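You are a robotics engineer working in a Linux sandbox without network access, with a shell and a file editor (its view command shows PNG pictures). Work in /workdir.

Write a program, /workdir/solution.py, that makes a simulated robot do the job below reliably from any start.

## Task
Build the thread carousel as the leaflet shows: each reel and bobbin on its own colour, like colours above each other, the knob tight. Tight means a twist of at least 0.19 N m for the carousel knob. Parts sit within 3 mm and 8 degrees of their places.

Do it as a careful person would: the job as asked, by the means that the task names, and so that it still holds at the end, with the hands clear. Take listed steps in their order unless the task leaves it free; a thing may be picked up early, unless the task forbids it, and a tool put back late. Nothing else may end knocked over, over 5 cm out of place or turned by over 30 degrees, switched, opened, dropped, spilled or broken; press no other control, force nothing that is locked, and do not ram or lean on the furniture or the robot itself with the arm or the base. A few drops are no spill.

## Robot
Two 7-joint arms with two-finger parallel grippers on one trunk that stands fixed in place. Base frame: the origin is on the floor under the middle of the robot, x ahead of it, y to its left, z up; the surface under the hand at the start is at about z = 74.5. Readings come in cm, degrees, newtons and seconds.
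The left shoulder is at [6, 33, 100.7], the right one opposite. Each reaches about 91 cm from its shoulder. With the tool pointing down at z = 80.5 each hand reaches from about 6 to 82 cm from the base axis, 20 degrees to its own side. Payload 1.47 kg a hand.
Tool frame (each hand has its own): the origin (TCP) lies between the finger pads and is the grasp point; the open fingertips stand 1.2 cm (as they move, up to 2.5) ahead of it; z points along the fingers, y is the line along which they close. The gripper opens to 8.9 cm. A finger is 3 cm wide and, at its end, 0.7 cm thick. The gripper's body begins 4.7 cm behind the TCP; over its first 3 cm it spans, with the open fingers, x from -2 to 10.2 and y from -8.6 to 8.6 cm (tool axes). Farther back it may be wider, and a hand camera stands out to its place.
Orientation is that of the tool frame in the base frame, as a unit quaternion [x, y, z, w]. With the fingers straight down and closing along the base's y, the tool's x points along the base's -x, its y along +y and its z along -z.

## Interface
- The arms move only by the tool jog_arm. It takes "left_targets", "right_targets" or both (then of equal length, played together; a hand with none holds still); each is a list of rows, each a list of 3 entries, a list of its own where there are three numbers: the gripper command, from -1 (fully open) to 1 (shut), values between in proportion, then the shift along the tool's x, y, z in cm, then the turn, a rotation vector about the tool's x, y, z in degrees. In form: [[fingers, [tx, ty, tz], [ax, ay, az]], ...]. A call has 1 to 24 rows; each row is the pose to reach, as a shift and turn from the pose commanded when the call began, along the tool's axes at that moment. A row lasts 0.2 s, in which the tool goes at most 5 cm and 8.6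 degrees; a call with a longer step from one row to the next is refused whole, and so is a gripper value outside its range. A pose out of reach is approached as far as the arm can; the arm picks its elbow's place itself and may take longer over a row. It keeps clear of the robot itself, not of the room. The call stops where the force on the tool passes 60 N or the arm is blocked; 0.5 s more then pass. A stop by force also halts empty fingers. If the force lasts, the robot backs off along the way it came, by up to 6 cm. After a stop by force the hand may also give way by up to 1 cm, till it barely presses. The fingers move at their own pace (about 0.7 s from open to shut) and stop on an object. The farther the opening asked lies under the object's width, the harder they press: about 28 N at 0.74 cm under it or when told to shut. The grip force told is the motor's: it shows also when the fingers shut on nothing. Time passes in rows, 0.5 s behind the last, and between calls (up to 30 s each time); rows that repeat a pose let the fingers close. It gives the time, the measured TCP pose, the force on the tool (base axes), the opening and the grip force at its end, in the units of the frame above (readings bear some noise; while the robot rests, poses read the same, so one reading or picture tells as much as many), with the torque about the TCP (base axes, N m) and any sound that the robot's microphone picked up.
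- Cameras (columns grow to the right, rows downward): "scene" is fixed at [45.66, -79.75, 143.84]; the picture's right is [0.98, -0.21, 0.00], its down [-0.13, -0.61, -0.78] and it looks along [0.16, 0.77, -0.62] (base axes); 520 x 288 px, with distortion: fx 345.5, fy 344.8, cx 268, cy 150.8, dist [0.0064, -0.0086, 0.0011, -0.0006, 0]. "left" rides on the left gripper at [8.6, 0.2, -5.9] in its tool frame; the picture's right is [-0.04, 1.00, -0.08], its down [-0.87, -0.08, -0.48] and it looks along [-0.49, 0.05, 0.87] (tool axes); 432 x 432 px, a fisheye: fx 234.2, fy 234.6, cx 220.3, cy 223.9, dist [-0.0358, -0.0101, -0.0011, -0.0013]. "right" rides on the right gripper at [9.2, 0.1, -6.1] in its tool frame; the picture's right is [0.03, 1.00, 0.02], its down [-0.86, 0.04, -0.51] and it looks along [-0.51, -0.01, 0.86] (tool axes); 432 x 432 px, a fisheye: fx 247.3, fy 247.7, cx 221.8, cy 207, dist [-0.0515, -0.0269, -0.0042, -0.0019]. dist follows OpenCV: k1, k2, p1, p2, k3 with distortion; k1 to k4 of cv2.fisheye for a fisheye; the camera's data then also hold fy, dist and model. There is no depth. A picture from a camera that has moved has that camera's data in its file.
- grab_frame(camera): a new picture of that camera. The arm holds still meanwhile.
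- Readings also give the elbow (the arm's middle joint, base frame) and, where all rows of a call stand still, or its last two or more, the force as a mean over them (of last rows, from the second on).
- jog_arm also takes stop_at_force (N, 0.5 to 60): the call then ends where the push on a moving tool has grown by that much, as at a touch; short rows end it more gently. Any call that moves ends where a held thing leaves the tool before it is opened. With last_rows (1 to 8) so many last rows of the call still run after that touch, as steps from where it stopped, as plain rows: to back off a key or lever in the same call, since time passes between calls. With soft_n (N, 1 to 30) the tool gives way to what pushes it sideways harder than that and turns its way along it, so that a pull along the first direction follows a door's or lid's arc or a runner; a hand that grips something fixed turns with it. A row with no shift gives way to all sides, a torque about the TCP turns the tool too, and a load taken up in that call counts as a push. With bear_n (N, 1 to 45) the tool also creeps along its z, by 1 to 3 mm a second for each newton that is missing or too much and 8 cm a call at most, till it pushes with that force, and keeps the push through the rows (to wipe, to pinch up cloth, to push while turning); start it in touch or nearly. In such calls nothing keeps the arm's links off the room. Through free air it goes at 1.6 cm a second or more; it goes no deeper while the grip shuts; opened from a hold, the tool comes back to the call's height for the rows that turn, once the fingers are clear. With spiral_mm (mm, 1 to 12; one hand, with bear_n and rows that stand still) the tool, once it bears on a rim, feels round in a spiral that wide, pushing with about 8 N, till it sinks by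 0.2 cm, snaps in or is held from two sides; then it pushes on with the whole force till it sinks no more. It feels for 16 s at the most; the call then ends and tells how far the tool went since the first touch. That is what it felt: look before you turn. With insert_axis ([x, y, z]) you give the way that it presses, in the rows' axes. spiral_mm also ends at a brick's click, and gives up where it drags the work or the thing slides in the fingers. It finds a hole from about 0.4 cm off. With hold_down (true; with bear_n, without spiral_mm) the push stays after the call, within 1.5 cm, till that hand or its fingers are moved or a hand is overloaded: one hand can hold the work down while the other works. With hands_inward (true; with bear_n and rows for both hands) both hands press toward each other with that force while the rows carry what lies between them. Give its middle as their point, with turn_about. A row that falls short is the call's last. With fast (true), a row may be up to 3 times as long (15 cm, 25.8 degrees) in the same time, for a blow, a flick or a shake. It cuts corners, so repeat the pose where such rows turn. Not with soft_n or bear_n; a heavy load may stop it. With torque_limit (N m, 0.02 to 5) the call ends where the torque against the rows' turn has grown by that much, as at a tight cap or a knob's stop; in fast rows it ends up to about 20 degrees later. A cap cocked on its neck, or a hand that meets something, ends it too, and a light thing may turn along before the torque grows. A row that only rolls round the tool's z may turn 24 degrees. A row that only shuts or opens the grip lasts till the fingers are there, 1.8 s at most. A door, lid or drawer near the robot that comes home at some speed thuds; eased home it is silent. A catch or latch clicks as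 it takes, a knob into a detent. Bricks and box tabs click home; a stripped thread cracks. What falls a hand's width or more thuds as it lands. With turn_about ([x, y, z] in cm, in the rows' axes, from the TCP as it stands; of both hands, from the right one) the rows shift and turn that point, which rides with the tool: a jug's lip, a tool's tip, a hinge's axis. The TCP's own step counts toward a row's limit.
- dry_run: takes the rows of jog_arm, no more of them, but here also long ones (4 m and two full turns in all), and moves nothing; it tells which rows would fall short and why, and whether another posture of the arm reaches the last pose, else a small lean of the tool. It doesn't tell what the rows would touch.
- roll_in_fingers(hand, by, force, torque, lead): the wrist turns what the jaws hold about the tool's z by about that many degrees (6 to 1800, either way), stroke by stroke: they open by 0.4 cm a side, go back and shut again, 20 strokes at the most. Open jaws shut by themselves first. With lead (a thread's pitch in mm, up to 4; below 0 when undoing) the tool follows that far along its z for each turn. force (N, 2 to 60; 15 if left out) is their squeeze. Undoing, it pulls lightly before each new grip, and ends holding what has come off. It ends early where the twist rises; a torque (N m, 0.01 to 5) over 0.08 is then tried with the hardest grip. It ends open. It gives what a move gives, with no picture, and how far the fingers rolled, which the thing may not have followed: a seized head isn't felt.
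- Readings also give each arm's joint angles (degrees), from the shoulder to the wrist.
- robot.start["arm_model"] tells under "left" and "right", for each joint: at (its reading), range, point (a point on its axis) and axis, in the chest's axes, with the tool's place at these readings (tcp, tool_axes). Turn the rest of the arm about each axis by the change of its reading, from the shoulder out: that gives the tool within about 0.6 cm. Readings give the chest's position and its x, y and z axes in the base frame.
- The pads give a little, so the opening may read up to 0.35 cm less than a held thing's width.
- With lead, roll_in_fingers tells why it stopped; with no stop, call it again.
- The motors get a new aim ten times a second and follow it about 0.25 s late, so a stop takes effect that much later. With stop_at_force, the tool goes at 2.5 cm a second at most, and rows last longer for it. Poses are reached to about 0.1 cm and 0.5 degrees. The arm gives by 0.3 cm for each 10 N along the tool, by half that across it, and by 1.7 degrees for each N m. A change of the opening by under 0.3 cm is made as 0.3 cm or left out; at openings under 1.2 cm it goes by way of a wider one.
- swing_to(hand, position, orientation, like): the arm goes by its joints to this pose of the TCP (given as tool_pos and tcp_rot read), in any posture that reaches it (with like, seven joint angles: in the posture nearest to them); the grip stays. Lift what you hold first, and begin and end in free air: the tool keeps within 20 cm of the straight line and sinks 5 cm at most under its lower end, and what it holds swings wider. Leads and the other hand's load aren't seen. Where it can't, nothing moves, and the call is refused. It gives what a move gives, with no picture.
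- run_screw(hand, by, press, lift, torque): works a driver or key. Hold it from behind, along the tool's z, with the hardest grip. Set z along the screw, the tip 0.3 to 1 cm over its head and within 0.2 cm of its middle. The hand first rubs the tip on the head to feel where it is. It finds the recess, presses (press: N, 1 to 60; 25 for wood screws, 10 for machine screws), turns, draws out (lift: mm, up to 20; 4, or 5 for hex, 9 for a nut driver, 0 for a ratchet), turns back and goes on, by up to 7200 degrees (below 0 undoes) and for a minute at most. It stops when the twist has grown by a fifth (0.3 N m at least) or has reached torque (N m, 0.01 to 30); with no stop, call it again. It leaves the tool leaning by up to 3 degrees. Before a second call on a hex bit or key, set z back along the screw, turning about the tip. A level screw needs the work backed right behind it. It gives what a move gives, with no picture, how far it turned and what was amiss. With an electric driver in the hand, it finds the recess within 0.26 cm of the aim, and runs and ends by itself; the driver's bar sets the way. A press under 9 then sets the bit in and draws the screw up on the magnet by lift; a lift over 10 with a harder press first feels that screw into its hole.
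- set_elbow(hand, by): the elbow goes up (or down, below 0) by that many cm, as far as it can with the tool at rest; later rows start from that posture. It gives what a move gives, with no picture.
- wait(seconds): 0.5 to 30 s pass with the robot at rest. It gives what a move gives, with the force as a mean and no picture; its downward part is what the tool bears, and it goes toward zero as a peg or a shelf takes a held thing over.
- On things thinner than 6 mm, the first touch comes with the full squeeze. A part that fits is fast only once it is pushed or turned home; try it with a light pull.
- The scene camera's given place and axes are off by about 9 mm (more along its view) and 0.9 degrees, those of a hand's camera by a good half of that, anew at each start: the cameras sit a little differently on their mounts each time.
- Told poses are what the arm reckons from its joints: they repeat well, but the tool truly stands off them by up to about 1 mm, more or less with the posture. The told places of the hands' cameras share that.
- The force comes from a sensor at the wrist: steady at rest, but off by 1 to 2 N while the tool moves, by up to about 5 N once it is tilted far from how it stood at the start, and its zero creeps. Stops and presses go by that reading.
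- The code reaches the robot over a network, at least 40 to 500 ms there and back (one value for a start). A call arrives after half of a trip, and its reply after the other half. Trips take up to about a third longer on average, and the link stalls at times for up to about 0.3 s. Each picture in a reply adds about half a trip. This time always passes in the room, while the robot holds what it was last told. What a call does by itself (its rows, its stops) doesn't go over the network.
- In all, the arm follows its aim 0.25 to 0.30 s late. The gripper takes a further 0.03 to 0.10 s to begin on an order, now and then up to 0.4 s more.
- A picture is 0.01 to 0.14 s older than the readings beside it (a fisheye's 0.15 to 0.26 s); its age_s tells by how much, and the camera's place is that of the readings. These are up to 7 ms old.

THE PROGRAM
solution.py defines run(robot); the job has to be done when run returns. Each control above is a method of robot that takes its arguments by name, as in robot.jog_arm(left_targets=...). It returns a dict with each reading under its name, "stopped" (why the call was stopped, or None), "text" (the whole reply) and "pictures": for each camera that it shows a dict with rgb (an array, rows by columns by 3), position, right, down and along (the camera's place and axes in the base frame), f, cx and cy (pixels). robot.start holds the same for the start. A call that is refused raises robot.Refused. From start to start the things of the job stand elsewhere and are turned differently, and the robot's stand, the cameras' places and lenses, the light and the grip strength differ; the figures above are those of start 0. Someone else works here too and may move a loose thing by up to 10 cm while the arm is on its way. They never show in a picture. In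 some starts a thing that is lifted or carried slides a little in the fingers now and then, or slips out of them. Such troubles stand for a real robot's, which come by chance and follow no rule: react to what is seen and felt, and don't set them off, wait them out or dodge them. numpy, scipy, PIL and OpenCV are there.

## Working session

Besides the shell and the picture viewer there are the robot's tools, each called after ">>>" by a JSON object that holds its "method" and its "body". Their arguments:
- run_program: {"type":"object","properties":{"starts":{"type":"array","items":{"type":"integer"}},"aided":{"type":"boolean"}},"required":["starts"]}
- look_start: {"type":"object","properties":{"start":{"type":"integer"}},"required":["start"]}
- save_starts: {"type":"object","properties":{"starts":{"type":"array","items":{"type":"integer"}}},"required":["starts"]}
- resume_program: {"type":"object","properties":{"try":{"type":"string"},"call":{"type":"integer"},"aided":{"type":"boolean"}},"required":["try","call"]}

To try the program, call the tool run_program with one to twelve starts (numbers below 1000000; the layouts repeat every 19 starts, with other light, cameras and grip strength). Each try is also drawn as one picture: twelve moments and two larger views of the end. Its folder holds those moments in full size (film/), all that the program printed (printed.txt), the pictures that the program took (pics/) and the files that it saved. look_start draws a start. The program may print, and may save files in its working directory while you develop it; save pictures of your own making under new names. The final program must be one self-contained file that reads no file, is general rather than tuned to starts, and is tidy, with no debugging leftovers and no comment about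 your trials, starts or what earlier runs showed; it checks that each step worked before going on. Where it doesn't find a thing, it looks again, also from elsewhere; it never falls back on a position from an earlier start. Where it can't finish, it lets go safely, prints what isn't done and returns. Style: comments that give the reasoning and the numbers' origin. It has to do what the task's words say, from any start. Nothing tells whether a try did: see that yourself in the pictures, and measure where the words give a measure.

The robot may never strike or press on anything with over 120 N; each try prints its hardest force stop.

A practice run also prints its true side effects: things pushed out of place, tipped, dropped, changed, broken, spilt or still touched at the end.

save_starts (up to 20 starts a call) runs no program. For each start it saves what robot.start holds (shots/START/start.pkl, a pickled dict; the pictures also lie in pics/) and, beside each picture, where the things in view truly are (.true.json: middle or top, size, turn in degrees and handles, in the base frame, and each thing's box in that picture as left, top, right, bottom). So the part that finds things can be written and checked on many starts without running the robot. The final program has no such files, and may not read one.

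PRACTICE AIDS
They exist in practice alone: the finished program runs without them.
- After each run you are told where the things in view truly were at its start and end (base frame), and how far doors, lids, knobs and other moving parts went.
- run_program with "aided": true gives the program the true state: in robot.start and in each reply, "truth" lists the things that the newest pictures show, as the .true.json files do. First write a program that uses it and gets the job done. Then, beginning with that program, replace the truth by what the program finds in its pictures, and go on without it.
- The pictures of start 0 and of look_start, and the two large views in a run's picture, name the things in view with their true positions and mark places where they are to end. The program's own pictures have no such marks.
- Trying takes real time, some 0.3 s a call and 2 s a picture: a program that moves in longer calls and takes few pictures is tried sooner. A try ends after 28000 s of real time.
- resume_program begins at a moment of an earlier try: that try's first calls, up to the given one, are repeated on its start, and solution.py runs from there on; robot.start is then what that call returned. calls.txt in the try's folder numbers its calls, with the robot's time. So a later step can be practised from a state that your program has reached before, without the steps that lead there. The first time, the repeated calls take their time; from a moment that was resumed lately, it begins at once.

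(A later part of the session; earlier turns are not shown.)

```bash
cd /workdir && ls && wc -l src/*.py dev/*.py && cat src/g_job.py
```

```text
__pycache__
dev
lg.sh
mk.sh
pics
runs
shots
sm.py
solution.py
src
start0
view
   109 src/a_geometry.py
   170 src/b_parts.py
   313 src/c_vision.py
   206 src/d_finding.py
   154 src/e_arm.py
   229 src/f_scene.py
   488 src/g_job.py
    25 dev/drops.py
    22 dev/e1.py
    44 dev/e2.py
    53 dev/e3.py
    22 dev/e4.py
    35 dev/e5.py
     4 dev/ed.py
    36 dev/lib0.py
    53 dev/lib1.py
    66 dev/load.py
    13 dev/mont.py
    65 dev/rec.py
    50 dev/t_base.py
    22 dev/t_board.py
     8 dev/t_board2.py
    30 dev/t_cal.py
    33 dev/t_cal2.py
    15 dev/t_cal3.py
    11 dev/t_cal4.py
    27 dev/t_col.py
    23 dev/t_det.py
    12 dev/t_det2.py
     7 dev/t_det3.py
     8 dev/t_end.py
     7 dev/t_j.py
    10 dev/t_k.py
    17 dev/t_k2.py
    17 dev/t_k3.py
     6 dev/t_k4.py
    26 dev/t_k5.py
    24 dev/t_load.py
    11 dev/t_mos.py
    13 dev/t_peg.py
    24 dev/t_plan.py
    25 dev/t_plan2.py
    19 dev/t_prof.py
     8 dev/t_s8.py
    24 dev/t_shape.py
    22 dev/t_shape2.py
    12 dev/t_slide.py
    27 dev/v0.py
  2645 total
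# ---------------------------------------------------------------------------
# The job
# ---------------------------------------------------------------------------

# Camera places from which each hand sees every bit of its half of the table at least twice.
LOOKOUTS = {"left": [(76, 10), (78, 32), (63, 22), (62, 40), (48, 36), (48, 14)],
            "right": [(74, -22), (75, -40), (60, -44), (45, -40), (45, -22), (60, -24), (56, -6)]}
MIDDLE_LOOKOUTS = [(38, -12), (38, 10), (54, 12), (56, -12), (70, -10), (68, 6)]
# The hand's roll and lean, the camera's height, and how far the base lies to one side in the picture.
CALIBRATION_VIEWS = [(130, 0, 26.5, 0), (55, 25, 29, 0), (0, 45, 31, 0), (0, 30, 30, -17),
                     (0, 30, 30, 17), (0, 15, 39, 0), (-55, 25, 29, 0), (-130, 0, 26.5, 0)]
TIGHT = 0.26        # N m: the task's 0.19 and a margin for the wrist sensor's noise
PITCH = 1.25        # mm: the post's 0.8 cm thread is an M8


def need(condition, trouble):
    if not condition:
        raise Trouble(trouble)
    return condition


class Job:
    def __init__(self, robot):
        state = dict(robot.start)
        self.left, self.right = self.arms = [Arm(robot, side, state) for side in ("left", "right")]
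        self.scene = Scene()
        self.last_seen = {}                             # where to look first for a part that is gone
        self.lost = set()                               # parts that a search did not turn up
        self.failed = {name: [] for name in NAMES}      # headings at which a grasp went wrong
        self.tight = False

    # -- Getting about ------------------------------------------------------

    def travel(self, arm, p, axes, settle=2):
        """Straight up, over all that is in the way, and straight down. Only one hand is over the work."""
        for other in self.arms:
            if other is not arm and not other.parked:
                self.park(other)
        arm.parked = False
        for _ in range(2):
            if arm.cramped or (arm.tangled and not arm.held):
                self.untangle(arm)
            stopped = self.fly(arm, p, axes, settle)
            if not arm.cramped:
                break
        need(not stopped, f"the way was blocked: {stopped}")

    def fly(self, arm, p, axes, settle):
        scene, start = self.scene, (arm.tcp, arm.axes)
        way = [start] + arm.line(start, (p, axes), 3.2, unwind=True)
        if scene.base:
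            points = scene.obstacles(arm.held and arm.held.name)
            heights = np.array([max(q[2], scene.safe_height(arm, q, a, points)) for q, a in way])
        else:
            heights = np.array([max(q[2], scene.table + POST_TOP + 5) for q, _ in way])
        steps = np.arange(len(way))
        way = [start] + [(at_height(q, (heights - 2.3 * np.abs(steps - k)).max()), a) for k, (q, a) in enumerate(way)] + [(p, axes)]
        poses = [(arm.within_reach(q, a), a) for one, two in zip(way, way[1:]) for q, a in arm.line(one, two)]
        stopped = arm.play(poses + poses[-1:] * settle)
        need(arm.holds or not arm.held, "it slipped out")
        return stopped

    def untangle(self, arm):
        """Swing back to the plain posture, so high that the hand clears the post however it turns on the way."""
        p = np.array([46.0, 18.0 * arm.sign, self.scene.table + 34])
        axes = tool_axes(arm.outward(p) + np.clip(arm.roll(arm.tcp, arm.axes), -120, 120))
        self.fly(arm, p, axes, 0)
        arm.cramped = False
        arm.call("swing_to", hand=arm.side, position=p.tolist(), like=arm.plain_posture(p, axes).tolist(),
                 orientation=Rotation.from_matrix(axes).as_quat().tolist())

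    def park(self, arm):
        p = np.array([30.0, 46.0 * arm.sign, self.scene.table + 30])
        self.fly(arm, p, tool_axes(arm.outward(p) + np.clip(arm.roll(arm.tcp, arm.axes), -130, 130)), 0)
        arm.parked = True

    def look_from(self, arm, xy, height, heading=None, lean=None):
        """A picture with the camera this high over a place. At a lean of 32 degrees it looks straight
        down; near the shoulder that would put the hand in line with the forearm, where the wrist flips."""
        eye = at_height(xy, self.scene.table + height)
        lean = np.clip(gap(eye, arm.shoulder) - 28, 10, 32) if lean is None else lean
        axes = tool_axes(arm.outward(eye) if heading is None else heading, lean)
        self.travel(arm, arm.within_reach(eye - axes @ arm.mount.eye, axes), axes)
        return arm.look()

    # -- Finding things -----------------------------------------------------

    def spot_base(self, view):
        middle = view.eye + view.R[:, 2] * 20
        plate = find_plate(BASE, 1.0, Sweep([view], middle - 32, middle + 32), [self.scene.table + PLATE["base"]], 0.12)
        return plate if plate and plate.score > 0.6 else None

    def calibrate(self, arm):
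        """Look at the empty base from eight sides. That gives the camera's error on its mount,
        the table's height and the kit's scale."""
        scene = self.scene
        base = scene.base
        for lookout in [(62, -4)] + MIDDLE_LOOKOUTS[::-1]:
            base = base or self.spot_base(self.look_from(arm, lookout, 36))
            side = 1 if arm.roll(arm.tcp, arm.axes) > 0 else -1
            seen = []
            for roll, lean, height, aside in CALIBRATION_VIEWS:
                if base:
                    heading = arm.outward(base.p) + side * roll
                    place = base.p + level(heading) * height * np.tan(np.radians(24 - lean)) + aside * level(heading + 90)
                    view = self.look_from(arm, place, height, heading, lean)
                    plate = self.spot_base(view)
                    seen += [(view, plate)] if plate else []
                    base = plate or base
            if len(seen) < 6:
                base = None
            elif gap(seen[0][1].p, base.p) < 4:
                views, plates = zip(*seen)
                base, misfit = calibrate(views, plates)
                # Views of a base that stood still agree within 0.1 cm.
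                if misfit.max() < 0.15:
                    scene.measured(base, views)
                    return list(views)
                arm.mount.correct(np.zeros(6))
        raise Trouble("the base was not found")

    def scan(self, arm, lookouts, wanted):
        """Look down from these places for the wanted parts, and for any that are no longer where they were."""
        scene = self.scene
        arm.asked_opening = OPEN
        views = [self.look_from(arm, lookout, 29.5) for lookout in lookouts]
        sweep = Sweep(views, np.min(lookouts, axis=0) - 16, np.max(lookouts, axis=0) + 16)
        wanted = list(wanted)
        for name, thing in list(scene.loose.items()):
            if sum(gap(view.eye, thing.p) < 18 for view in views) > 1 and match(thing, views, scene.things(name))[0] < 0.25:
                wanted.append(name)
                self.forget(name)
        if (DECK, None) in wanted:
            wanted.remove((DECK, None))
            deck = find_plate(DECK, scene.scale, sweep, scene.table + PLATE["deck"] + np.array([0, BOARD]), 0.05)
            if deck and deck.score > 0.55:
                scene.loose[deck.name] = count_from(scene.colours, deck, views)
        places = resting_places(sweep, scene.table, scene.things(), any(name in self.last_seen for name in wanted))
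        scene.loose.update(find_parts(wanted, scene.scale, sweep, places, scene.things()))
        return sweep

    def survey(self):
        scene, views = self.scene, []
        for arm, shapes in ((self.right, (DECK, DISH, CUSHION, KNOB)), (self.left, (SPACER, REEL, BOBBIN))):
            views += self.calibrate(arm)
            sweep = self.scan(arm, LOOKOUTS[arm.side], [name for name in NAMES if name[0] in shapes])
            views += sweep.views
            board = find_board(sweep, scene.table + BOARD, scene.things())
            if board:
                scene.boards.append(board)
                if REEL in shapes:
                    board.add_pegs(scene.scale)
        scene.map_table(views)
        for name in NAMES:
            if name not in scene.loose:
                with suppress(Trouble):
                    self.search(name)

    def forget(self, name):
        self.last_seen[name] = self.scene.loose.pop(name).p

    def nearest_arm(self, p):
        return min(self.arms, key=lambda arm: gap(p, arm.shoulder) + 12 * arm.parked)

    def search(self, name):
        """First round the place where the part was last, then all over the table."""
        rounds = [(arm, LOOKOUTS[arm.side]) for arm in self.arms] + [(self.right, MIDDLE_LOOKOUTS)]
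        if name in self.last_seen:
            p = self.last_seen[name]
            rounds.sort(key=lambda r: gap(np.mean(r[1], axis=0), p[:2]))
            rounds.insert(0, (self.nearest_arm(p), p[:2] + 9 * level(np.array([45.0, 135, 225, 315]))[:, :2]))
        for arm, lookouts in rounds:
            self.scan(arm, lookouts, [name])
            if name in self.scene.loose:
                self.lost.discard(name)
                return self.scene.loose[name]
        self.lost.add(name)
        raise Trouble("it was not found")

    def locate(self, arm, views):
        """Bring the carousel's place up to date; tells whether it was about where it was believed to be."""
        scene = self.scene
        plate = scene.plate
        seen = track(plate, views, scene.things(plate.name))
        known = seen.score > 0.5
        if not known:
            seen = refind_plate(plate, views[-1:], ())
            need(seen.score > 0.35, "the carousel was not seen")
            seen = count_from(scene.colours, seen, views[-1:])
        scene.move_carousel(seen)
        return known

    def look_at_carousel(self, arm):
        p = self.scene.base.p
        for aside in (0, 90, -90):
            with suppress(Trouble):
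                view = self.look_from(arm, p + (8 if aside else 2) * level(arm.outward(p) + aside), 31)
                self.locate(arm, [view])
                return view
        raise Trouble("the carousel was not found")

    def is_seated(self, arm, name):
        """Whether the part shows on its seat, from where the hand is or else from above."""
        scene = self.scene
        for look in (arm.look, lambda: self.look_at_carousel(arm)):
            view = look()
            plate = track(scene.plate, [view], scene.things(scene.plate.name))
            if plate.score > 0.5:
                scene.move_carousel(plate)
            if track(scene.seat(name), [view], scene.things(name), 0.2).score > 0.4:
                return True
        return False

    # -- Handling -----------------------------------------------------------

    def draw_base_near(self):
        """Where the base starts, no hand reaches over its post with the fingers down. It weighs
        more than a hand may carry, so it is slid, held low on the post so that it can't tip."""
        scene = self.scene
        for _ in range(5):
            base, spot = scene.base, scene.work_spot(self.arms)
            if gap(spot, base.p) < 3:
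                return
            arm = self.nearest_arm(base.p)
            heading = arm.outward((spot + base.p) / 2)
            axes = tool_axes(heading, 45)
            p = base.along(7.0) - 1.1 * axes[:, 2]
            arm.asked_opening = 5.0
            self.travel(arm, p - 9 * axes[:, 2], axes)
            try:
                if not self.locate(arm, [arm.look()]):
                    continue
                p = scene.base.along(7.0) - 1.1 * axes[:, 2]
                need(not arm.move(p, axes, stop_at_force=8), "the hand met the post")
                arm.jaws(0)
                need(0.6 < arm.opening < 1.7, "the jaws missed the post")
                # Bearing a part of its weight makes it slide easily.
                arm.move(p + 0.25 * UP, axes)
                arm.move(p + 0.25 * UP + spot - scene.base.p, axes, step=1.5)
                arm.move(at_height(arm.tcp, p[2]), axes)
                scene.move_carousel(scene.plate.posed(scene.plate.p + at_height(arm.tcp - p, 0)))
            except Trouble as trouble:
                print(f"Base: {trouble}")
            arm.jaws(5.0)
            arm.move(arm.tcp - 7 * axes[:, 2], settle=0)
            self.look_at_carousel(arm)

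    def best_grasp(self, name):
        """The better hand for a part, and its grasp."""
        part = self.scene.loose[name]
        grasps = [(arm, self.scene.grasp(arm, part, self.failed[name])) for arm in self.arms if gap(part.p, arm.shoulder) < 90]
        return min([(arm, (grasp[0] + 2.5 * arm.parked + 0.01 * gap(part.p, arm.shoulder), *grasp[1:])) for arm, grasp in grasps if grasp],
                   key=lambda choice: choice[1][0], default=None)

    def see_part(self, name, views):
        scene = self.scene
        part = track(scene.loose[name], views, scene.things(name))
        if part.score < 0.35:
            self.forget(name)
            raise Trouble("it is no longer there")
        scene.loose[name] = part
        return part

    def pick(self, name):
        scene = self.scene
        part = scene.loose[name] = scene.settled(scene.loose.get(name) or self.search(name))
        arm, (_, p, axes, opening) = need(self.best_grasp(name), "there is no room for the fingers")
        offset = p - part.p
        arm.asked_opening = opening
        self.travel(arm, at_height(p, max(p[2] + 4, scene.table + 9)), axes)
        views = [arm.look()]
        part = self.see_part(name, views)
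        if arm.lower(part.p + offset, axes):
            self.failed[name].append(split_axes(axes)[0])
            arm.move(arm.tcp + 0.15 * UP)
            need(arm.tcp[2] - (part.p + offset)[2] < 0.4 * DEPTH[part.shape], "the fingers met something")
            offset = arm.tcp - part.p
        views.append(arm.look())
        self.see_part(name, views[1:])
        scene.loose[name] = part
        part = self.see_part(name, views)
        if norm(part.p + offset - arm.tcp) > 0.25:
            arm.move(part.p + offset, axes, step=0.2, stop_at_force=4)
        arm.jaws(part.width - 1.2)
        if abs(arm.opening - part.width) > 0.35:
            self.failed[name].append(split_axes(axes)[0])
            trouble = f"the jaws shut to {arm.opening:.1f} cm"
            arm.jaws(opening)
            raise Trouble(trouble)
        # The jaws centre the part and set it square between them.
        arm.load = scene.loose.pop(name)
        held = arm.held
        arm.held = held.posed(held.p * [1, 0, 1], swing(held.axis, unit(held.axis * [1, 0, 1])) @ held.R)
        return arm

    def see_load(self, arm, view):
        """Measure how the part sits in the jaws: it may have slid or swung between them."""
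        need(arm.holds, "it slipped out")
        part, axes = arm.load, arm.axes
        turns = (0.5, 2, 4) if part.shape is DECK else (0.01,) * 3

        def best_pose(shifts, angles):
            guesses = [best_shift(part.posed(part.p, turn(angle * axes[:, 1]) @ part.R), [view], (), shifts @ axes.T)
                       for angle in angles]
            best = guesses[np.argmax([guess.score for guess in guesses] - 0.004 * np.abs(angles))]
            return fit(best, [view], slack=(0.1, 0.1, 0.001) + turns, frame=axes, reaches=(1.5,) * 3)

        # One picture confuses depth with distance, so a large slide is believed only on clear evidence.
        near = best_pose(grid(span(0.4, 0.05), span(0.1, 0.05), [0]), span(8 * (part.shape in (SPACER, REEL)), 2))
        far = best_pose(grid(span(1.0, 0.1), [0], span(1.0, 0.1)), span(30, 5))
        arm.load = far if far.score > near.score + 0.2 else near
        return near, far

    def let_go(self, arm, opening, rise):
        arm.jaws(opening)
        arm.held = None
        arm.move(arm.within_reach(arm.tcp + rise * UP, arm.axes), step=2.0, settle=2)

    def set_down(self, arm):
        scene = self.scene
        pose = need(scene.setting_down(arm), "there is no room to set it down")
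        self.travel(arm, pose[1] + 4 * UP, pose[2])
        self.see_load(arm, arm.look())
        _, p, axes, opening = scene.setting_down(arm, [(0, arm.load.p)]) or pose
        arm.lower(p - 0.4 * UP, axes, force=3)
        need(arm.holds, "it slipped out")
        part = arm.load
        self.let_go(arm, opening, 4)
        drop = part.surface()[:, 2].min() - scene.table
        scene.loose[part.name] = scene.settled(part.posed(part.p - drop * UP), 35)

    def insert(self, arm):
        """Line the part's bore up with its pin, both seen by the same camera, and lower it."""
        scene, shape = self.scene, arm.held.shape
        pin = scene.base.along(PIN.get(shape, POST_TOP))[2]

        def over_pin(pose, height):
            _, p, axes, _ = pose
            return p + (pin + height - (p + axes @ arm.held.p)[2] + arm.held.height / 2) * UP, axes

        pose, views = scene.seating(arm), []
        for _ in range(6):
            need(pose and arm.held.axis[2] < -0.96, "it sits askew in the jaws")
            p, axes = over_pin(pose, 1.2 if views else 5.0)
            if views and not arm.cramped and norm(p - arm.tcp) < 12 and norm(rotvec_of(axes @ arm.axes.T)) < 20:
                arm.move(p, axes, step=2.0, settle=2)
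            else:
                # The deck would hide the base from the camera, so its first look is from beside.
                self.travel(arm, p - (8 if shape is DECK else 0) * axes[:, 0], axes)
                views = []
            views = views[:1] + [arm.look()]
            self.see_load(arm, views[-1])
            views[-1].load = arm.load
            if not self.locate(arm, views):
                views = []
            pose = scene.seating(arm, [0.0]) or scene.seating(arm)
            if pose and len(views) > 1 and norm(over_pin(pose, 1.2)[0] - arm.tcp) < 0.7 and norm(rotvec_of(pose[2] @ arm.axes.T)) < 8:
                if not arm.move(*over_pin(pose, 0.5)) and self.push_home(arm, pose[1], pose[2]):
                    return
                arm.move(at_height(arm.tcp, over_pin(pose, 1.2)[0][2]), step=1.0)
        raise Trouble("it does not go on")

    def push_home(self, arm, p, axes):
        """Lower the part onto its seat. Where it catches, press it gently with a hand that gives
        way; where it has landed on the pin or on the post's shoulder, feel for the way in."""
        height = np.inf
        for way in ({"soft_n": 2}, {"spiral_mm": 3}) * 2:
            if arm.tcp[2] < height - 0.1 and arm.tcp[2] > p[2] + 0.5:
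                arm.lower(p - 0.2 * UP, axes, slowly=20)
            if self.is_home(arm, p):
                return True
            height = arm.tcp[2]
            arm.press(5, **way)
            p = at_height(arm.tcp, p[2])
        return self.is_home(arm, p)

    def is_home(self, arm, p):
        """The knob sinks too little to go by its height: it is on if it resists a pull after a short turn.
        The arm's give turns the pull into about 10 N, half the carousel's weight."""
        need(arm.holds, "it slipped out")
        if arm.held.shape is not KNOB:
            return arm.tcp[2] < p[2] + 0.5
        axes = arm.axes
        arm.move(arm.tcp, turn(-20 * UP) @ axes, bear_n=4)
        height = arm.tcp[2]
        arm.move(arm.tcp + 0.7 * UP, step=0.2, settle=2)
        caught = arm.tcp[2] < height + 0.2 and arm.read("ft_force")[2] < -3
        arm.move(arm.tcp - 0.4 * UP, None if caught else axes)
        return caught

    def tighten(self, arm):
        """The knob takes five to six turns; a call makes two or three."""
        if not arm.holds:
            arm.jaws(arm.held.width + 1.5)
            arm.lower(arm.tcp + self.scene.seat(arm.held.name).p + SHORT[KNOB][0] * UP - arm.load.p)
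        for _ in range(5):
            stopped = arm.call("roll_in_fingers", hand=arm.side, by=1800, torque=TIGHT, lead=PITCH)
            need(arm.holds, "it came off the post")
            if stopped:
                break
        self.tight = "torque asked" in (stopped or "")
        # The base itself turns at about 0.3 N m, on a slick table sooner. Pressing on it holds it better.
        for _ in range(0 if self.tight else 6):
            arm.jaws(arm.held.width + 1.5)
            arm.play(arm.line((arm.tcp, arm.axes), (arm.tcp, tool_axes(arm.outward(arm.tcp) + 30)), unwind=True))
            arm.jaws(0)
            arm.play([(arm.tcp, turn(-angle * UP) @ arm.axes) for angle in range(0, 72, 3)], bear_n=12, torque_limit=TIGHT)
            if abs(arm.read("torque")[2]) > 0.9 * TIGHT:
                self.tight = True
                break

    def fit_part(self, name):
        scene = self.scene
        arm = self.pick(name)
        if arm.held.axis[2] > -0.97 or not scene.seating(arm):
            self.set_down(arm)
            return
        opening = arm.held.width + 0.7
        try:
            self.insert(arm)
        except Trouble:
            # What slips out right over its pin may have slid down it.
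            if arm.holds or gap(arm.load.p, scene.seat(name).p) > 1:
                raise
        if name[0] is KNOB:
            self.tighten(arm)
        self.last_seen[name] = arm.load.p
        self.let_go(arm, opening, 4)
        need(self.is_seated(arm, name), "it is not on its seat")
        if name[0] is DECK:
            scene.deck = scene.seat(name)
        scene.fitted.append(name)

    def recover(self):
        """After a trouble: stand what is still held on the table, and note where anything fell."""
        for arm in self.arms:
            for _ in range(3):
                if arm.holds:
                    try:
                        self.set_down(arm)
                    except Trouble as trouble:
                        print(f"Setting down: {trouble}")
            if arm.held:
                self.last_seen[arm.held.name] = arm.load.p
                if arm.holds:
                    arm.lower(at_height(arm.tcp, self.scene.table), slowly=30, force=3)
                    self.let_go(arm, arm.held.width + 1.5, 4)
                arm.held = None

    def easiest(self, names, attempts):
        """Parts that are easy to take go first and make room round the others. One that has
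        just gone astray is looked for at once, since it may lie in the way."""
        def cost(name):
            if name not in self.scene.loose:
                return 100 if name in self.lost else -100
            choice = self.best_grasp(name)
            return (choice[1][0] + 20 * (self.scene.loose[name].tilt > 40) if choice else 100) + attempts[name]

        return min(names, key=cost) if len(names) > 1 else names[0]

    def build(self):
        for step in STEPS:
            attempts = dict.fromkeys(step, 0)
            while names := [name for name in step if name not in self.scene.fitted]:
                name = self.easiest(names, attempts)
                attempts[name] += 1
                need(attempts[name] <= 8, f"the {title(name)} could not be fitted")
                try:
                    self.fit_part(name)
                except Trouble as trouble:
                    print(f"The {title(name)}: {trouble}")
                    self.recover()


def run(robot):
    job = Job(robot)
    try:
        job.survey()
        job.draw_base_near()
        job.build()
    except Trouble as trouble:
        print(f"Stopped: {trouble}.")
    for arm in job.arms:
        if not arm.parked:
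            with suppress(Trouble):
                job.park(arm)
    missing = [title(name) for name in NAMES if name not in job.scene.fitted]
    print(f"Not fitted: {', '.join(missing)}." if missing else "The carousel is built." if job.tight else "The knob is not tight.")
```

```bash
cd /workdir && cat src/e_arm.py src/f_scene.py
```

```text
# ---------------------------------------------------------------------------
# The arms
# ---------------------------------------------------------------------------

class Trouble(Exception):
    """A step did not work out."""


class Arm:
    # From the arm model: the wrist lies 24.7 cm behind the TCP and 7.6 cm off the tool's
    # axis, and at most 64.9 cm from the shoulder.
    WRIST_BACK, WRIST_OFF, STRETCH = 24.7, 7.6, 64.0

    def __init__(self, robot, side, state):
        self.robot, self.side, self.state = robot, side, state
        self.sign = 1 if side == "left" else -1
        self.shoulder = np.array(robot.start["chest position"], float) + [6.0, 33.0 * self.sign, 0.0]
        self.mount = Mount(robot.start["pictures"][side], self.tcp, self.axes)
        self.asked_opening = self.opening
        self.held = None        # the part between the jaws, in the tool frame
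        self.parked = False
        self.cramped = False    # a move fell short

    def read(self, name):
        return np.array(self.state[f"{self.side}_{name}"], float)

    @property
    def tcp(self):
        return self.read("tool_pos")

    @property
    def axes(self):
        return Rotation.from_quat(self.read("tcp_rot")).as_matrix()

    @property
    def opening(self):
        return float(self.read("opening"))

    @property
    def load(self):
        """The held part, in the base frame."""
        return self.held.posed(self.tcp + self.axes @ self.held.p, self.axes @ self.held.R)

    @load.setter
    def load(self, part):
        self.held = part.posed((part.p - self.tcp) @ self.axes, self.axes.T @ part.R)

    @property
    def holds(self):
        """The jaws are told to shut well under the part's width, so without it they do."""
        return self.held is not None and self.opening > self.held.width - 0.7

    def outward(self, p):
        return bearing(p - self.shoulder)

    def wrist(self, p, axes):
        back = p - self.WRIST_BACK * axes[:, 2]
        home = self.shoulder - back
        return back + self.WRIST_OFF * unit(home - axes[:, 2] * (home @ axes[:, 2]))

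    def reaches(self, p, axes):
        return 22.0 < norm(self.wrist(p, axes) - self.shoulder) < self.STRETCH

    def within_reach(self, p, axes):
        """The nearest point toward the shoulder, at the same height, that the arm reaches."""
        while norm(self.wrist(p, axes) - self.shoulder) > self.STRETCH and gap(p, self.shoulder) > 30:
            p = p - 0.25 * level(self.outward(p))
        return p

    def roll(self, p, axes):
        """About what the last joint reads there: 0 with the camera pointing away from the shoulder."""
        return wrap(split_axes(axes)[0] - self.outward(p - self.WRIST_BACK * axes[:, 2]))

    def plain_posture(self, p, axes):
        """Joint angles with the elbow up and in line with the hand, which leave each joint the most room."""
        return np.array([-self.sign * self.outward(p), 0, 0, 110, 0, 70, self.sign * self.roll(p, axes)])

    @property
    def tangled(self):
        """Left to itself, the arm winds its twisting joints up against each other."""
        twists = (self.read("joint angles") - self.plain_posture(self.tcp, self.axes))[[0, 2, 4]]
        return np.abs(twists).max() > 100

    def line(self, start, end, step=4.0, unwind=False):
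        """Rows from one pose to another. With `unwind`, the turn from the present pose goes
        the way round that the last joint's range (175 degrees either way) allows."""
        (p0, axes0), (p1, axes1) = start, end
        (heading0, tilt0), (heading1, tilt1) = split_axes(axes0), split_axes(axes1)
        spin = wrap(heading1 - heading0)
        if unwind:
            joint = self.sign * self.read("joint angles")[6]
            roll = joint + wrap(self.roll(p0, axes0) - joint)
            spin += 360 * round((self.roll(p1, axes1) - roll - spin) / 360)
        # A row may go 5 cm and turn 8.6 degrees.
        count = int(np.ceil(max(norm(p1 - p0) / step, np.hypot(spin, norm(tilt1 - tilt0)) / 8.2, 1)))
        while True:
            rows = [(p0 + t * (p1 - p0), turn(tilt0 + t * (tilt1 - tilt0)) @ tool_axes(heading0 + t * spin))
                    for t in np.arange(count + 1) / count]
            if all(norm(rotvec_of(a[1].T @ b[1])) < 8.3 for a, b in zip(rows, rows[1:])):
                return rows[1:]
            count += 1

    def call(self, control, **arguments):
        """Run one control; tells why it was stopped, if it was."""
        try:
            reply = getattr(self.robot, control)(**arguments)
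        except self.robot.Refused as refusal:
            raise Trouble(f"{control} was refused: {refusal}")
        self.state.update(reply)
        return reply.get("stopped")

    def play(self, poses, **options):
        """Go through the poses, 24 to a call. Rows count from the measured pose, so each
        call also makes up for what the last one fell short."""
        grip = float(np.clip(1 - 2 * self.asked_opening / OPEN, -1, 1))
        for first in range(0, len(poses), 24):
            p0, axes0 = self.tcp, self.axes
            rows = [[grip, (axes0.T @ (p - p0)).tolist(), rotvec_of(axes0.T @ axes).tolist()]
                    for p, axes in poses[first:first + 24]]
            rows[0][2] = (np.array(rows[0][2]) * min(1.0, 8.5 / (norm(rows[0][2]) + 1e-9))).tolist()
            stopped = self.call("jog_arm", **{f"{self.side}_targets": rows}, **options)
            if stopped:
                return stopped
            p, axes = poses[first:first + 24][-1]
            if "out of reach" in self.state["text"] and norm(p - self.tcp) + norm(rotvec_of(axes @ self.axes.T)) / 5 > 0.4:
                self.cramped = True
                return "the arm does not reach"
        return None

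    def move(self, p, axes=None, step=4.0, settle=1, **options):
        poses = self.line((self.tcp, self.axes), (p, self.axes if axes is None else axes), step)
        return self.play(poses + poses[-1:] * settle, **options)

    def lower(self, p, axes=None, slowly=1.2, force=4.0):
        """Go straight down to a pose, or until something is touched. A stop comes 0.25 s late and the
        arm gives 0.3 cm for 10 N, so at the 1 cm/s of the last bit a touch stays under 15 N."""
        axes = self.axes if axes is None else axes
        top = max(self.tcp[2] - 0.1, p[2])
        over, near = (at_height(p, top), axes), (at_height(p, min(top, p[2] + slowly)), axes)
        poses = self.line((self.tcp, self.axes), over) + self.line(over, near) + self.line(near, (p, axes), 0.2)
        return self.play(poses + poses[-1:], stop_at_force=force)

    def press(self, force, **options):
        return self.play([(self.tcp, self.axes)] * 4, bear_n=force, **options)

    def jaws(self, opening):
        self.asked_opening = float(np.clip(opening, 0, OPEN))
        return self.play([(self.tcp, self.axes)] * 3)

    def look(self):
        picture = self.robot.grab_frame(camera=self.side)["pictures"][self.side]
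        return View(picture, self.mount, self.opening)


# ---------------------------------------------------------------------------
# What is known of the table, and where a hand fits in
# ---------------------------------------------------------------------------

class Scene:
    CELL = 0.5

    def __init__(self):
        self.table, self.scale = 74.5, 1.0      # as told; measured before anything is touched
        self.base = self.deck = None            # the deck only once it sits on the post
        self.colours = None                     # of the spots, in the order of base.spots()
        self.loose, self.fitted, self.boards = {}, [], []
        self.leaflet = np.inf                   # it stands behind the base, no nearer than this
        self.cells = grid(np.arange(20, 90, self.CELL), np.arange(-55, 55, self.CELL), [0]).reshape(140, -1, 3)
        self.on_table = np.zeros(self.cells.shape[:2], bool)

    @property
    def plate(self):
        """The carousel's uppermost plate, by which it is located."""
        return self.deck or self.base

    def measured(self, base, views):
        """Take in one hand's measure of the base; the second hand's is averaged with the first."""
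        share = 0.5 if self.base else 1.0
        self.scale += share * (base.scale - self.scale)
        self.table += share * (base.along(0)[2] - self.table)
        self.colours = self.colours or spot_colours(base, views)
        self.base = Thing(BASE, self.scale, at_height(base.p, self.table + self.scale * POST_TOP / 2),
                          count_from(self.colours, base, views).R)
        self.leaflet = min(self.leaflet, base.p[0] + 13)

    def settled(self, thing, slant=8):
        """A part that slants by less than this stands flat on its floor, whose height is known better than its own."""
        if thing.axis[2] < 0 and thing.shape in REVERSIBLE:
            thing = thing.posed(thing.p, thing.R * [1, -1, -1])
        if thing.tilt > slant:
            return thing
        foot = thing.p[2] - thing.height / 2
        sink = min((foot - self.floor(thing.p, margin, thing.shape) for margin in (0, thing.radius)), key=abs)
        return thing.posed(thing.p - sink * (abs(sink) < 0.65) * UP, swing(thing.axis, UP) @ thing.R)

    def map_table(self, views):
        under = [gap(self.cells, thing.p) < thing.radius + thing.height / 2 + 3 for thing in self.things()]
        under += [board.distance(self.cells) < 2 for board in self.boards]
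        self.on_table = bare_table(self.cells + self.table * UP, views) | np.any(under, axis=0)

    def move_carousel(self, plate):
        if self.deck:
            spin = plate.R @ self.base.R.T
            # The deck has a few degrees of play on the post.
            self.base = self.base.posed(at_height(plate.p, self.base.p[2]),
                                        plate.R if norm(rotvec_of(spin)) > 7 else None)
            self.deck = plate
        else:
            self.base = plate

    def seat(self, name):
        """The part as it is to sit on the carousel."""
        shape, colour = name
        plate = self.base if shape in (SPACER, REEL, DECK) else self.deck
        p = plate.along(SEAT[shape] - SEAT.get(plate.shape, 0) + shape.height / 2)
        if colour:
            p = at_height(plate.spots()[self.colours.index(colour)], p[2])
        return Thing(shape, self.scale, p, plate.R, colour)

    def carousel(self):
        return [self.base] + [self.deck if name[0] is DECK else self.seat(name) for name in self.fitted]

    def things(self, but=None):
        return [thing for thing in self.carousel() + list(self.loose.values()) if thing.name != but]

    def obstacles(self, but):
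        return np.vstack([thing.surface() for thing in self.things(but)] + [board.pegs for board in self.boards])

    def floor(self, points, margin=0.0, but=None):
        """The height of the table, board or plate under each point."""
        z = np.full(np.shape(points)[:-1], self.table)
        for board in self.boards:
            z = np.where(board.distance(points) <= margin, self.table + BOARD, z)
        for plate in (self.loose.get((DECK, None)), self.base, self.deck):
            if plate and plate.shape is not but:
                z = np.where(gap(points, plate.p) <= plate.radius + margin, plate.along(PLATE[plate.shape.name])[2], z)
        return z

    def clearance(self, arm, p, axes, opening, points):
        """The room round the hand. Its body, whose shape is known less well, counts as 0.6 cm larger."""
        boxes = hand_boxes(opening)
        spare = np.r_[np.zeros(4), np.full(len(boxes) - 4, 0.6)]
        corners = p + box_corners(boxes) @ axes.T
        over_floor = (corners[..., 2] - self.floor(corners, 0.3)).min(axis=1) + np.where(spare, 0, 0.5)
        # The leaflet stands behind the parts, 3 cm at least, and leans back at 60 degrees.
        foot = max(self.leaflet, (p + 2.5 * axes[:, 2])[0] + 3.0)
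        before_leaflet = (0.87 * (foot - corners[..., 0]) + 0.5 * (corners[..., 2] - self.table)).min(axis=1)
        room = np.min([box_distance((points - p) @ axes, boxes).min(axis=0, initial=9), over_floor, before_leaflet + 0.6], axis=0)
        wrist = arm.wrist(p, axes)
        round_wrist = min(norm(points - wrist, axis=1).min(initial=99), wrist[2] - self.table) - 7.0
        return min((room - spare).min(), round_wrist)

    def safe_height(self, arm, p, axes, points):
        """How high the TCP has to be at this place for hand, wrist and load to pass 2 cm
        over all that is within 3 cm of them, and over a reel that may have been moved here."""
        balls = [(corner, 1.5, 0.0) for corner in box_corners(hand_boxes(arm.opening)).reshape(-1, 3) @ axes.T]
        balls += [(share * (arm.wrist(p, axes) - p), 7.0, 7.0) for share in (0.7, 1.0)]
        if arm.held:
            balls += [(point, 0.0, 0.0) for point in arm.held.surface()[::3] @ axes.T]
        points = points[gap(points, p) < 40]
        return 2.0 + max(points[gap(points, p + offset) < wide + 3.0, 2].max(initial=self.table + 5.0) + deep - offset[2]
                         for offset, wide, deep in balls)

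    def best_pose(self, arm, options, points, least):
        """Of the (cost, TCP, axes, opening) options, the best one that the arm reaches, also from
        above, counting lack of room and the turn to get there as costs."""
        best = None
        heading = split_axes(arm.axes)[0]
        rated = [(cost + 0.001 * abs(arm.roll(p, axes)) + 0.002 * abs(wrap(split_axes(axes)[0] - heading)), p, axes, opening)
                 for cost, p, axes, opening in options
                 if arm.reaches(p, axes) and arm.reaches(p + 6 * UP, axes) and abs(arm.roll(p, axes)) < 152]
        for cost, p, axes, opening in sorted(rated, key=lambda option: option[0]):
            if best and cost > best[0]:
                break
            room = self.clearance(arm, p, axes, opening, points)
            cost += 25 * max(0.0, 0.7 - room) ** 2
            if room > least and (not best or cost < best[0]):
                best = cost, p, axes, opening
        return best

    def grasp(self, arm, part, failed):
        """How to take a part. Best is along its axis, so that it can go straight onto the carousel.
        A far one needs a leaning hand. A lying one is taken with so much lean that a quarter
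        turn of the hand stands it up."""
        standing = part.tilt < 40
        if standing:
            frame, up, tall, depth = swing(UP, part.axis), part.axis, part.height, DEPTH[part.shape]
            headings = np.arange(0.0, 360.0, 7.5)
            leans = {lean: (lean > 0) * 0.5 + (lean > 10) * 3 + lean / 25 for lean in (0, 5, 10, 20, 27, 35, 42, 50)}
        else:
            frame, up, tall, depth = np.eye(3), UP, part.width, part.radius + 0.8
            headings = bearing(part.axis) + np.array([0.0, 180.0])
            leans = {55: 0, 50: 0.3, -30: 0.6, 45: 0.9, -25: 1.2, -20: 1.5, 0: 6, 15: 6.5, 30: 7}
        if part.shape is DECK:
            tall = part.height - PLATE["deck"]
            # Its turn on the post is prescribed, and the wrist has to be able to get there.
            spin = bearing(self.base.R[:, 0]) - bearing(part.R[:, 0]) - arm.outward(self.base.p)
            headings = headings[np.abs(wrap(headings + spin)) < 125]
        top = part.along(part.shape.height) if standing else part.p + part.radius * UP
        options = []
        for lean, cost in leans.items():
            # A leaning finger takes the part near its lower corner, which must clear the floor.
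            aside = np.clip(lean / 25, -1, 1)
            deepest = min(depth, tall - 0.28 - (1.5 - abs(aside)) * np.sin(np.radians(abs(lean))))
            for heading in headings:
                axes = frame @ tool_axes(heading, lean)
                tried = 2.0 * sum(abs(wrap(2 * (heading - other))) < 50 for other in failed)
                backward = 6.0 * (part.shape not in REVERSIBLE and axes[:, 2] @ part.axis > 0.1)
                for extra, deep, shift, play in ((0, 1, 0, 1.8), (0.4, 1, 0, 1.1), (0.9, 1, 0.5, 1.1),
                                                 (0.9, 1, -0.5, 1.1), (2.0, 0.65, 0, 1.1)):
                    if abs(aside + shift) <= 1:
                        p = top - deep * deepest * up - axes @ [-aside - shift, 0, fingertip(part.width)]
                        options.append((cost + extra + tried + backward, p, axes, part.width + play))
        return self.best_pose(arm, options, self.obstacles(part.name), -0.15)

    def seating(self, arm, spins=np.arange(-180.0, 180.0, 3.0)):
        """The hand's pose that puts what it holds on its seat; only the deck's turn is prescribed."""
        part = arm.load
        seat = self.seat(part.name)
        upright = swing(part.axis, UP)
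        if part.shape is DECK:
            spins = [bearing(seat.R[:, 0]) - bearing((upright @ part.R)[:, 0])]
        options = []
        for spin in spins:
            axes = turn(spin * UP) @ upright @ arm.axes
            # From outside, the camera sees most of the plate.
            cost = -0.1 * axes[:2, 0] @ (seat.p - self.base.p)[:2]
            options += [(cost + 8 * short, seat.p + short * UP - axes @ arm.held.p, axes, part.width + 0.7)
                        for short in SHORT.get(part.shape, (0,))]
        points = self.obstacles(part.name) if part.colour else np.zeros((0, 3))
        return self.best_pose(arm, options, points, -0.2)

    def room(self, ignore=()):
        """For each cell, how far it is to the table's edge, a board or a thing."""
        room = cv2.distanceTransform(np.pad(self.on_table, 1).astype(np.uint8), cv2.DIST_L2, 5)[1:-1, 1:-1] * self.CELL
        away = [board.distance(self.cells) for board in self.boards]
        away += [gap(self.cells, thing.p) - max(thing.radius, thing.height / 2 * np.sin(np.radians(thing.tilt)))
                 for thing in [self.base, *self.loose.values()] if thing.shape not in ignore]
        return np.min([room - 1.5, self.leaflet - self.cells[..., 0]] + away, axis=0)

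    def work_spot(self, arms):
        """Where the base should stand: near both shoulders, clear of the rest, with a free straight way there."""
        room = self.room(ignore=(BASE,)).astype(np.float32) - self.base.radius
        ways = self.base.p[:2] + np.linspace(0, 1, 30)[:, None, None, None] * (self.cells - self.base.p)[..., :2]
        along = sample(room, (ways - self.cells[0, 0, :2])[..., ::-1] / self.CELL)
        cost = np.maximum(np.max([gap(self.cells, arm.shoulder) for arm in arms], axis=0), 53.0)
        cost += 0.8 * np.maximum(0, 5 - room) + 0.05 * gap(self.cells, self.base.p)
        cost[(along.min(axis=0) < np.minimum(along[0] - 0.2, 0.8))] = np.inf
        return at_height(self.cells[np.unravel_index(cost.argmin(), cost.shape)], self.base.p[2])

    def setting_down(self, arm, spots=None):
        """The hand's pose that stands what it holds on free table, where it can be taken from
        straight above. If the hand can't turn or sink that far, the part may drop the last bit,
        from a slant well short of tipping, or is laid down again."""
        part = arm.load
        spins = [0.0] if spots else np.arange(0.0, 360.0, 15.0)
        if not spots:
            room = self.room() - max(part.radius, part.height / 2)
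            cost = np.maximum(0, 5 - room) + 0.1 * np.abs(gap(self.cells, arm.shoulder) - 46)
            cost += 0.3 * np.maximum(0, 24 - gap(self.cells, self.base.p))
            cost[(room < 1.2) | (gap(self.cells, arm.shoulder) > 65)] = np.inf
            spots = []
            while np.isfinite(cost.min()) and len(spots) < 12:
                spots.append((cost.min(), self.cells[np.unravel_index(cost.argmin(), cost.shape)]))
                cost[gap(self.cells, spots[-1][1]) < 7] = np.inf
        ends = (1, -1) if part.shape in REVERSIBLE else (1,)
        tipping = np.degrees(np.arctan2(2 * part.radius, part.height))
        options = []
        for end, slant in product(ends, list(np.arange(0, 0.45 * tipping, 5.0)) + [90.0]):
            axes = swing(end * part.axis, UP) @ arm.axes
            axes = turn(-slant * unit(split_axes(axes)[1])) @ axes
            a = np.radians(slant)
            height = self.table + part.height / 2 * np.cos(a) + part.radius * np.sin(a)
            corners = box_corners(hand_boxes(part.width + 1.5)[:2]).reshape(-1, 3) - arm.held.p
            drop = max(0.0, self.table + 0.2 - height - (corners @ axes[2]).min())
            if norm(split_axes(axes)[1]) < 62 and drop < tipping / 35:
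                for spin in spins:
                    spun = turn(spin * UP) @ axes
                    options += [(cost + slant / 8 + 3 * drop, at_height(spot, height + drop) - spun @ arm.held.p, spun, part.width + 1.5)
                                for cost, spot in spots]
        return self.best_pose(arm, options, self.obstacles(part.name), 0.2)
```

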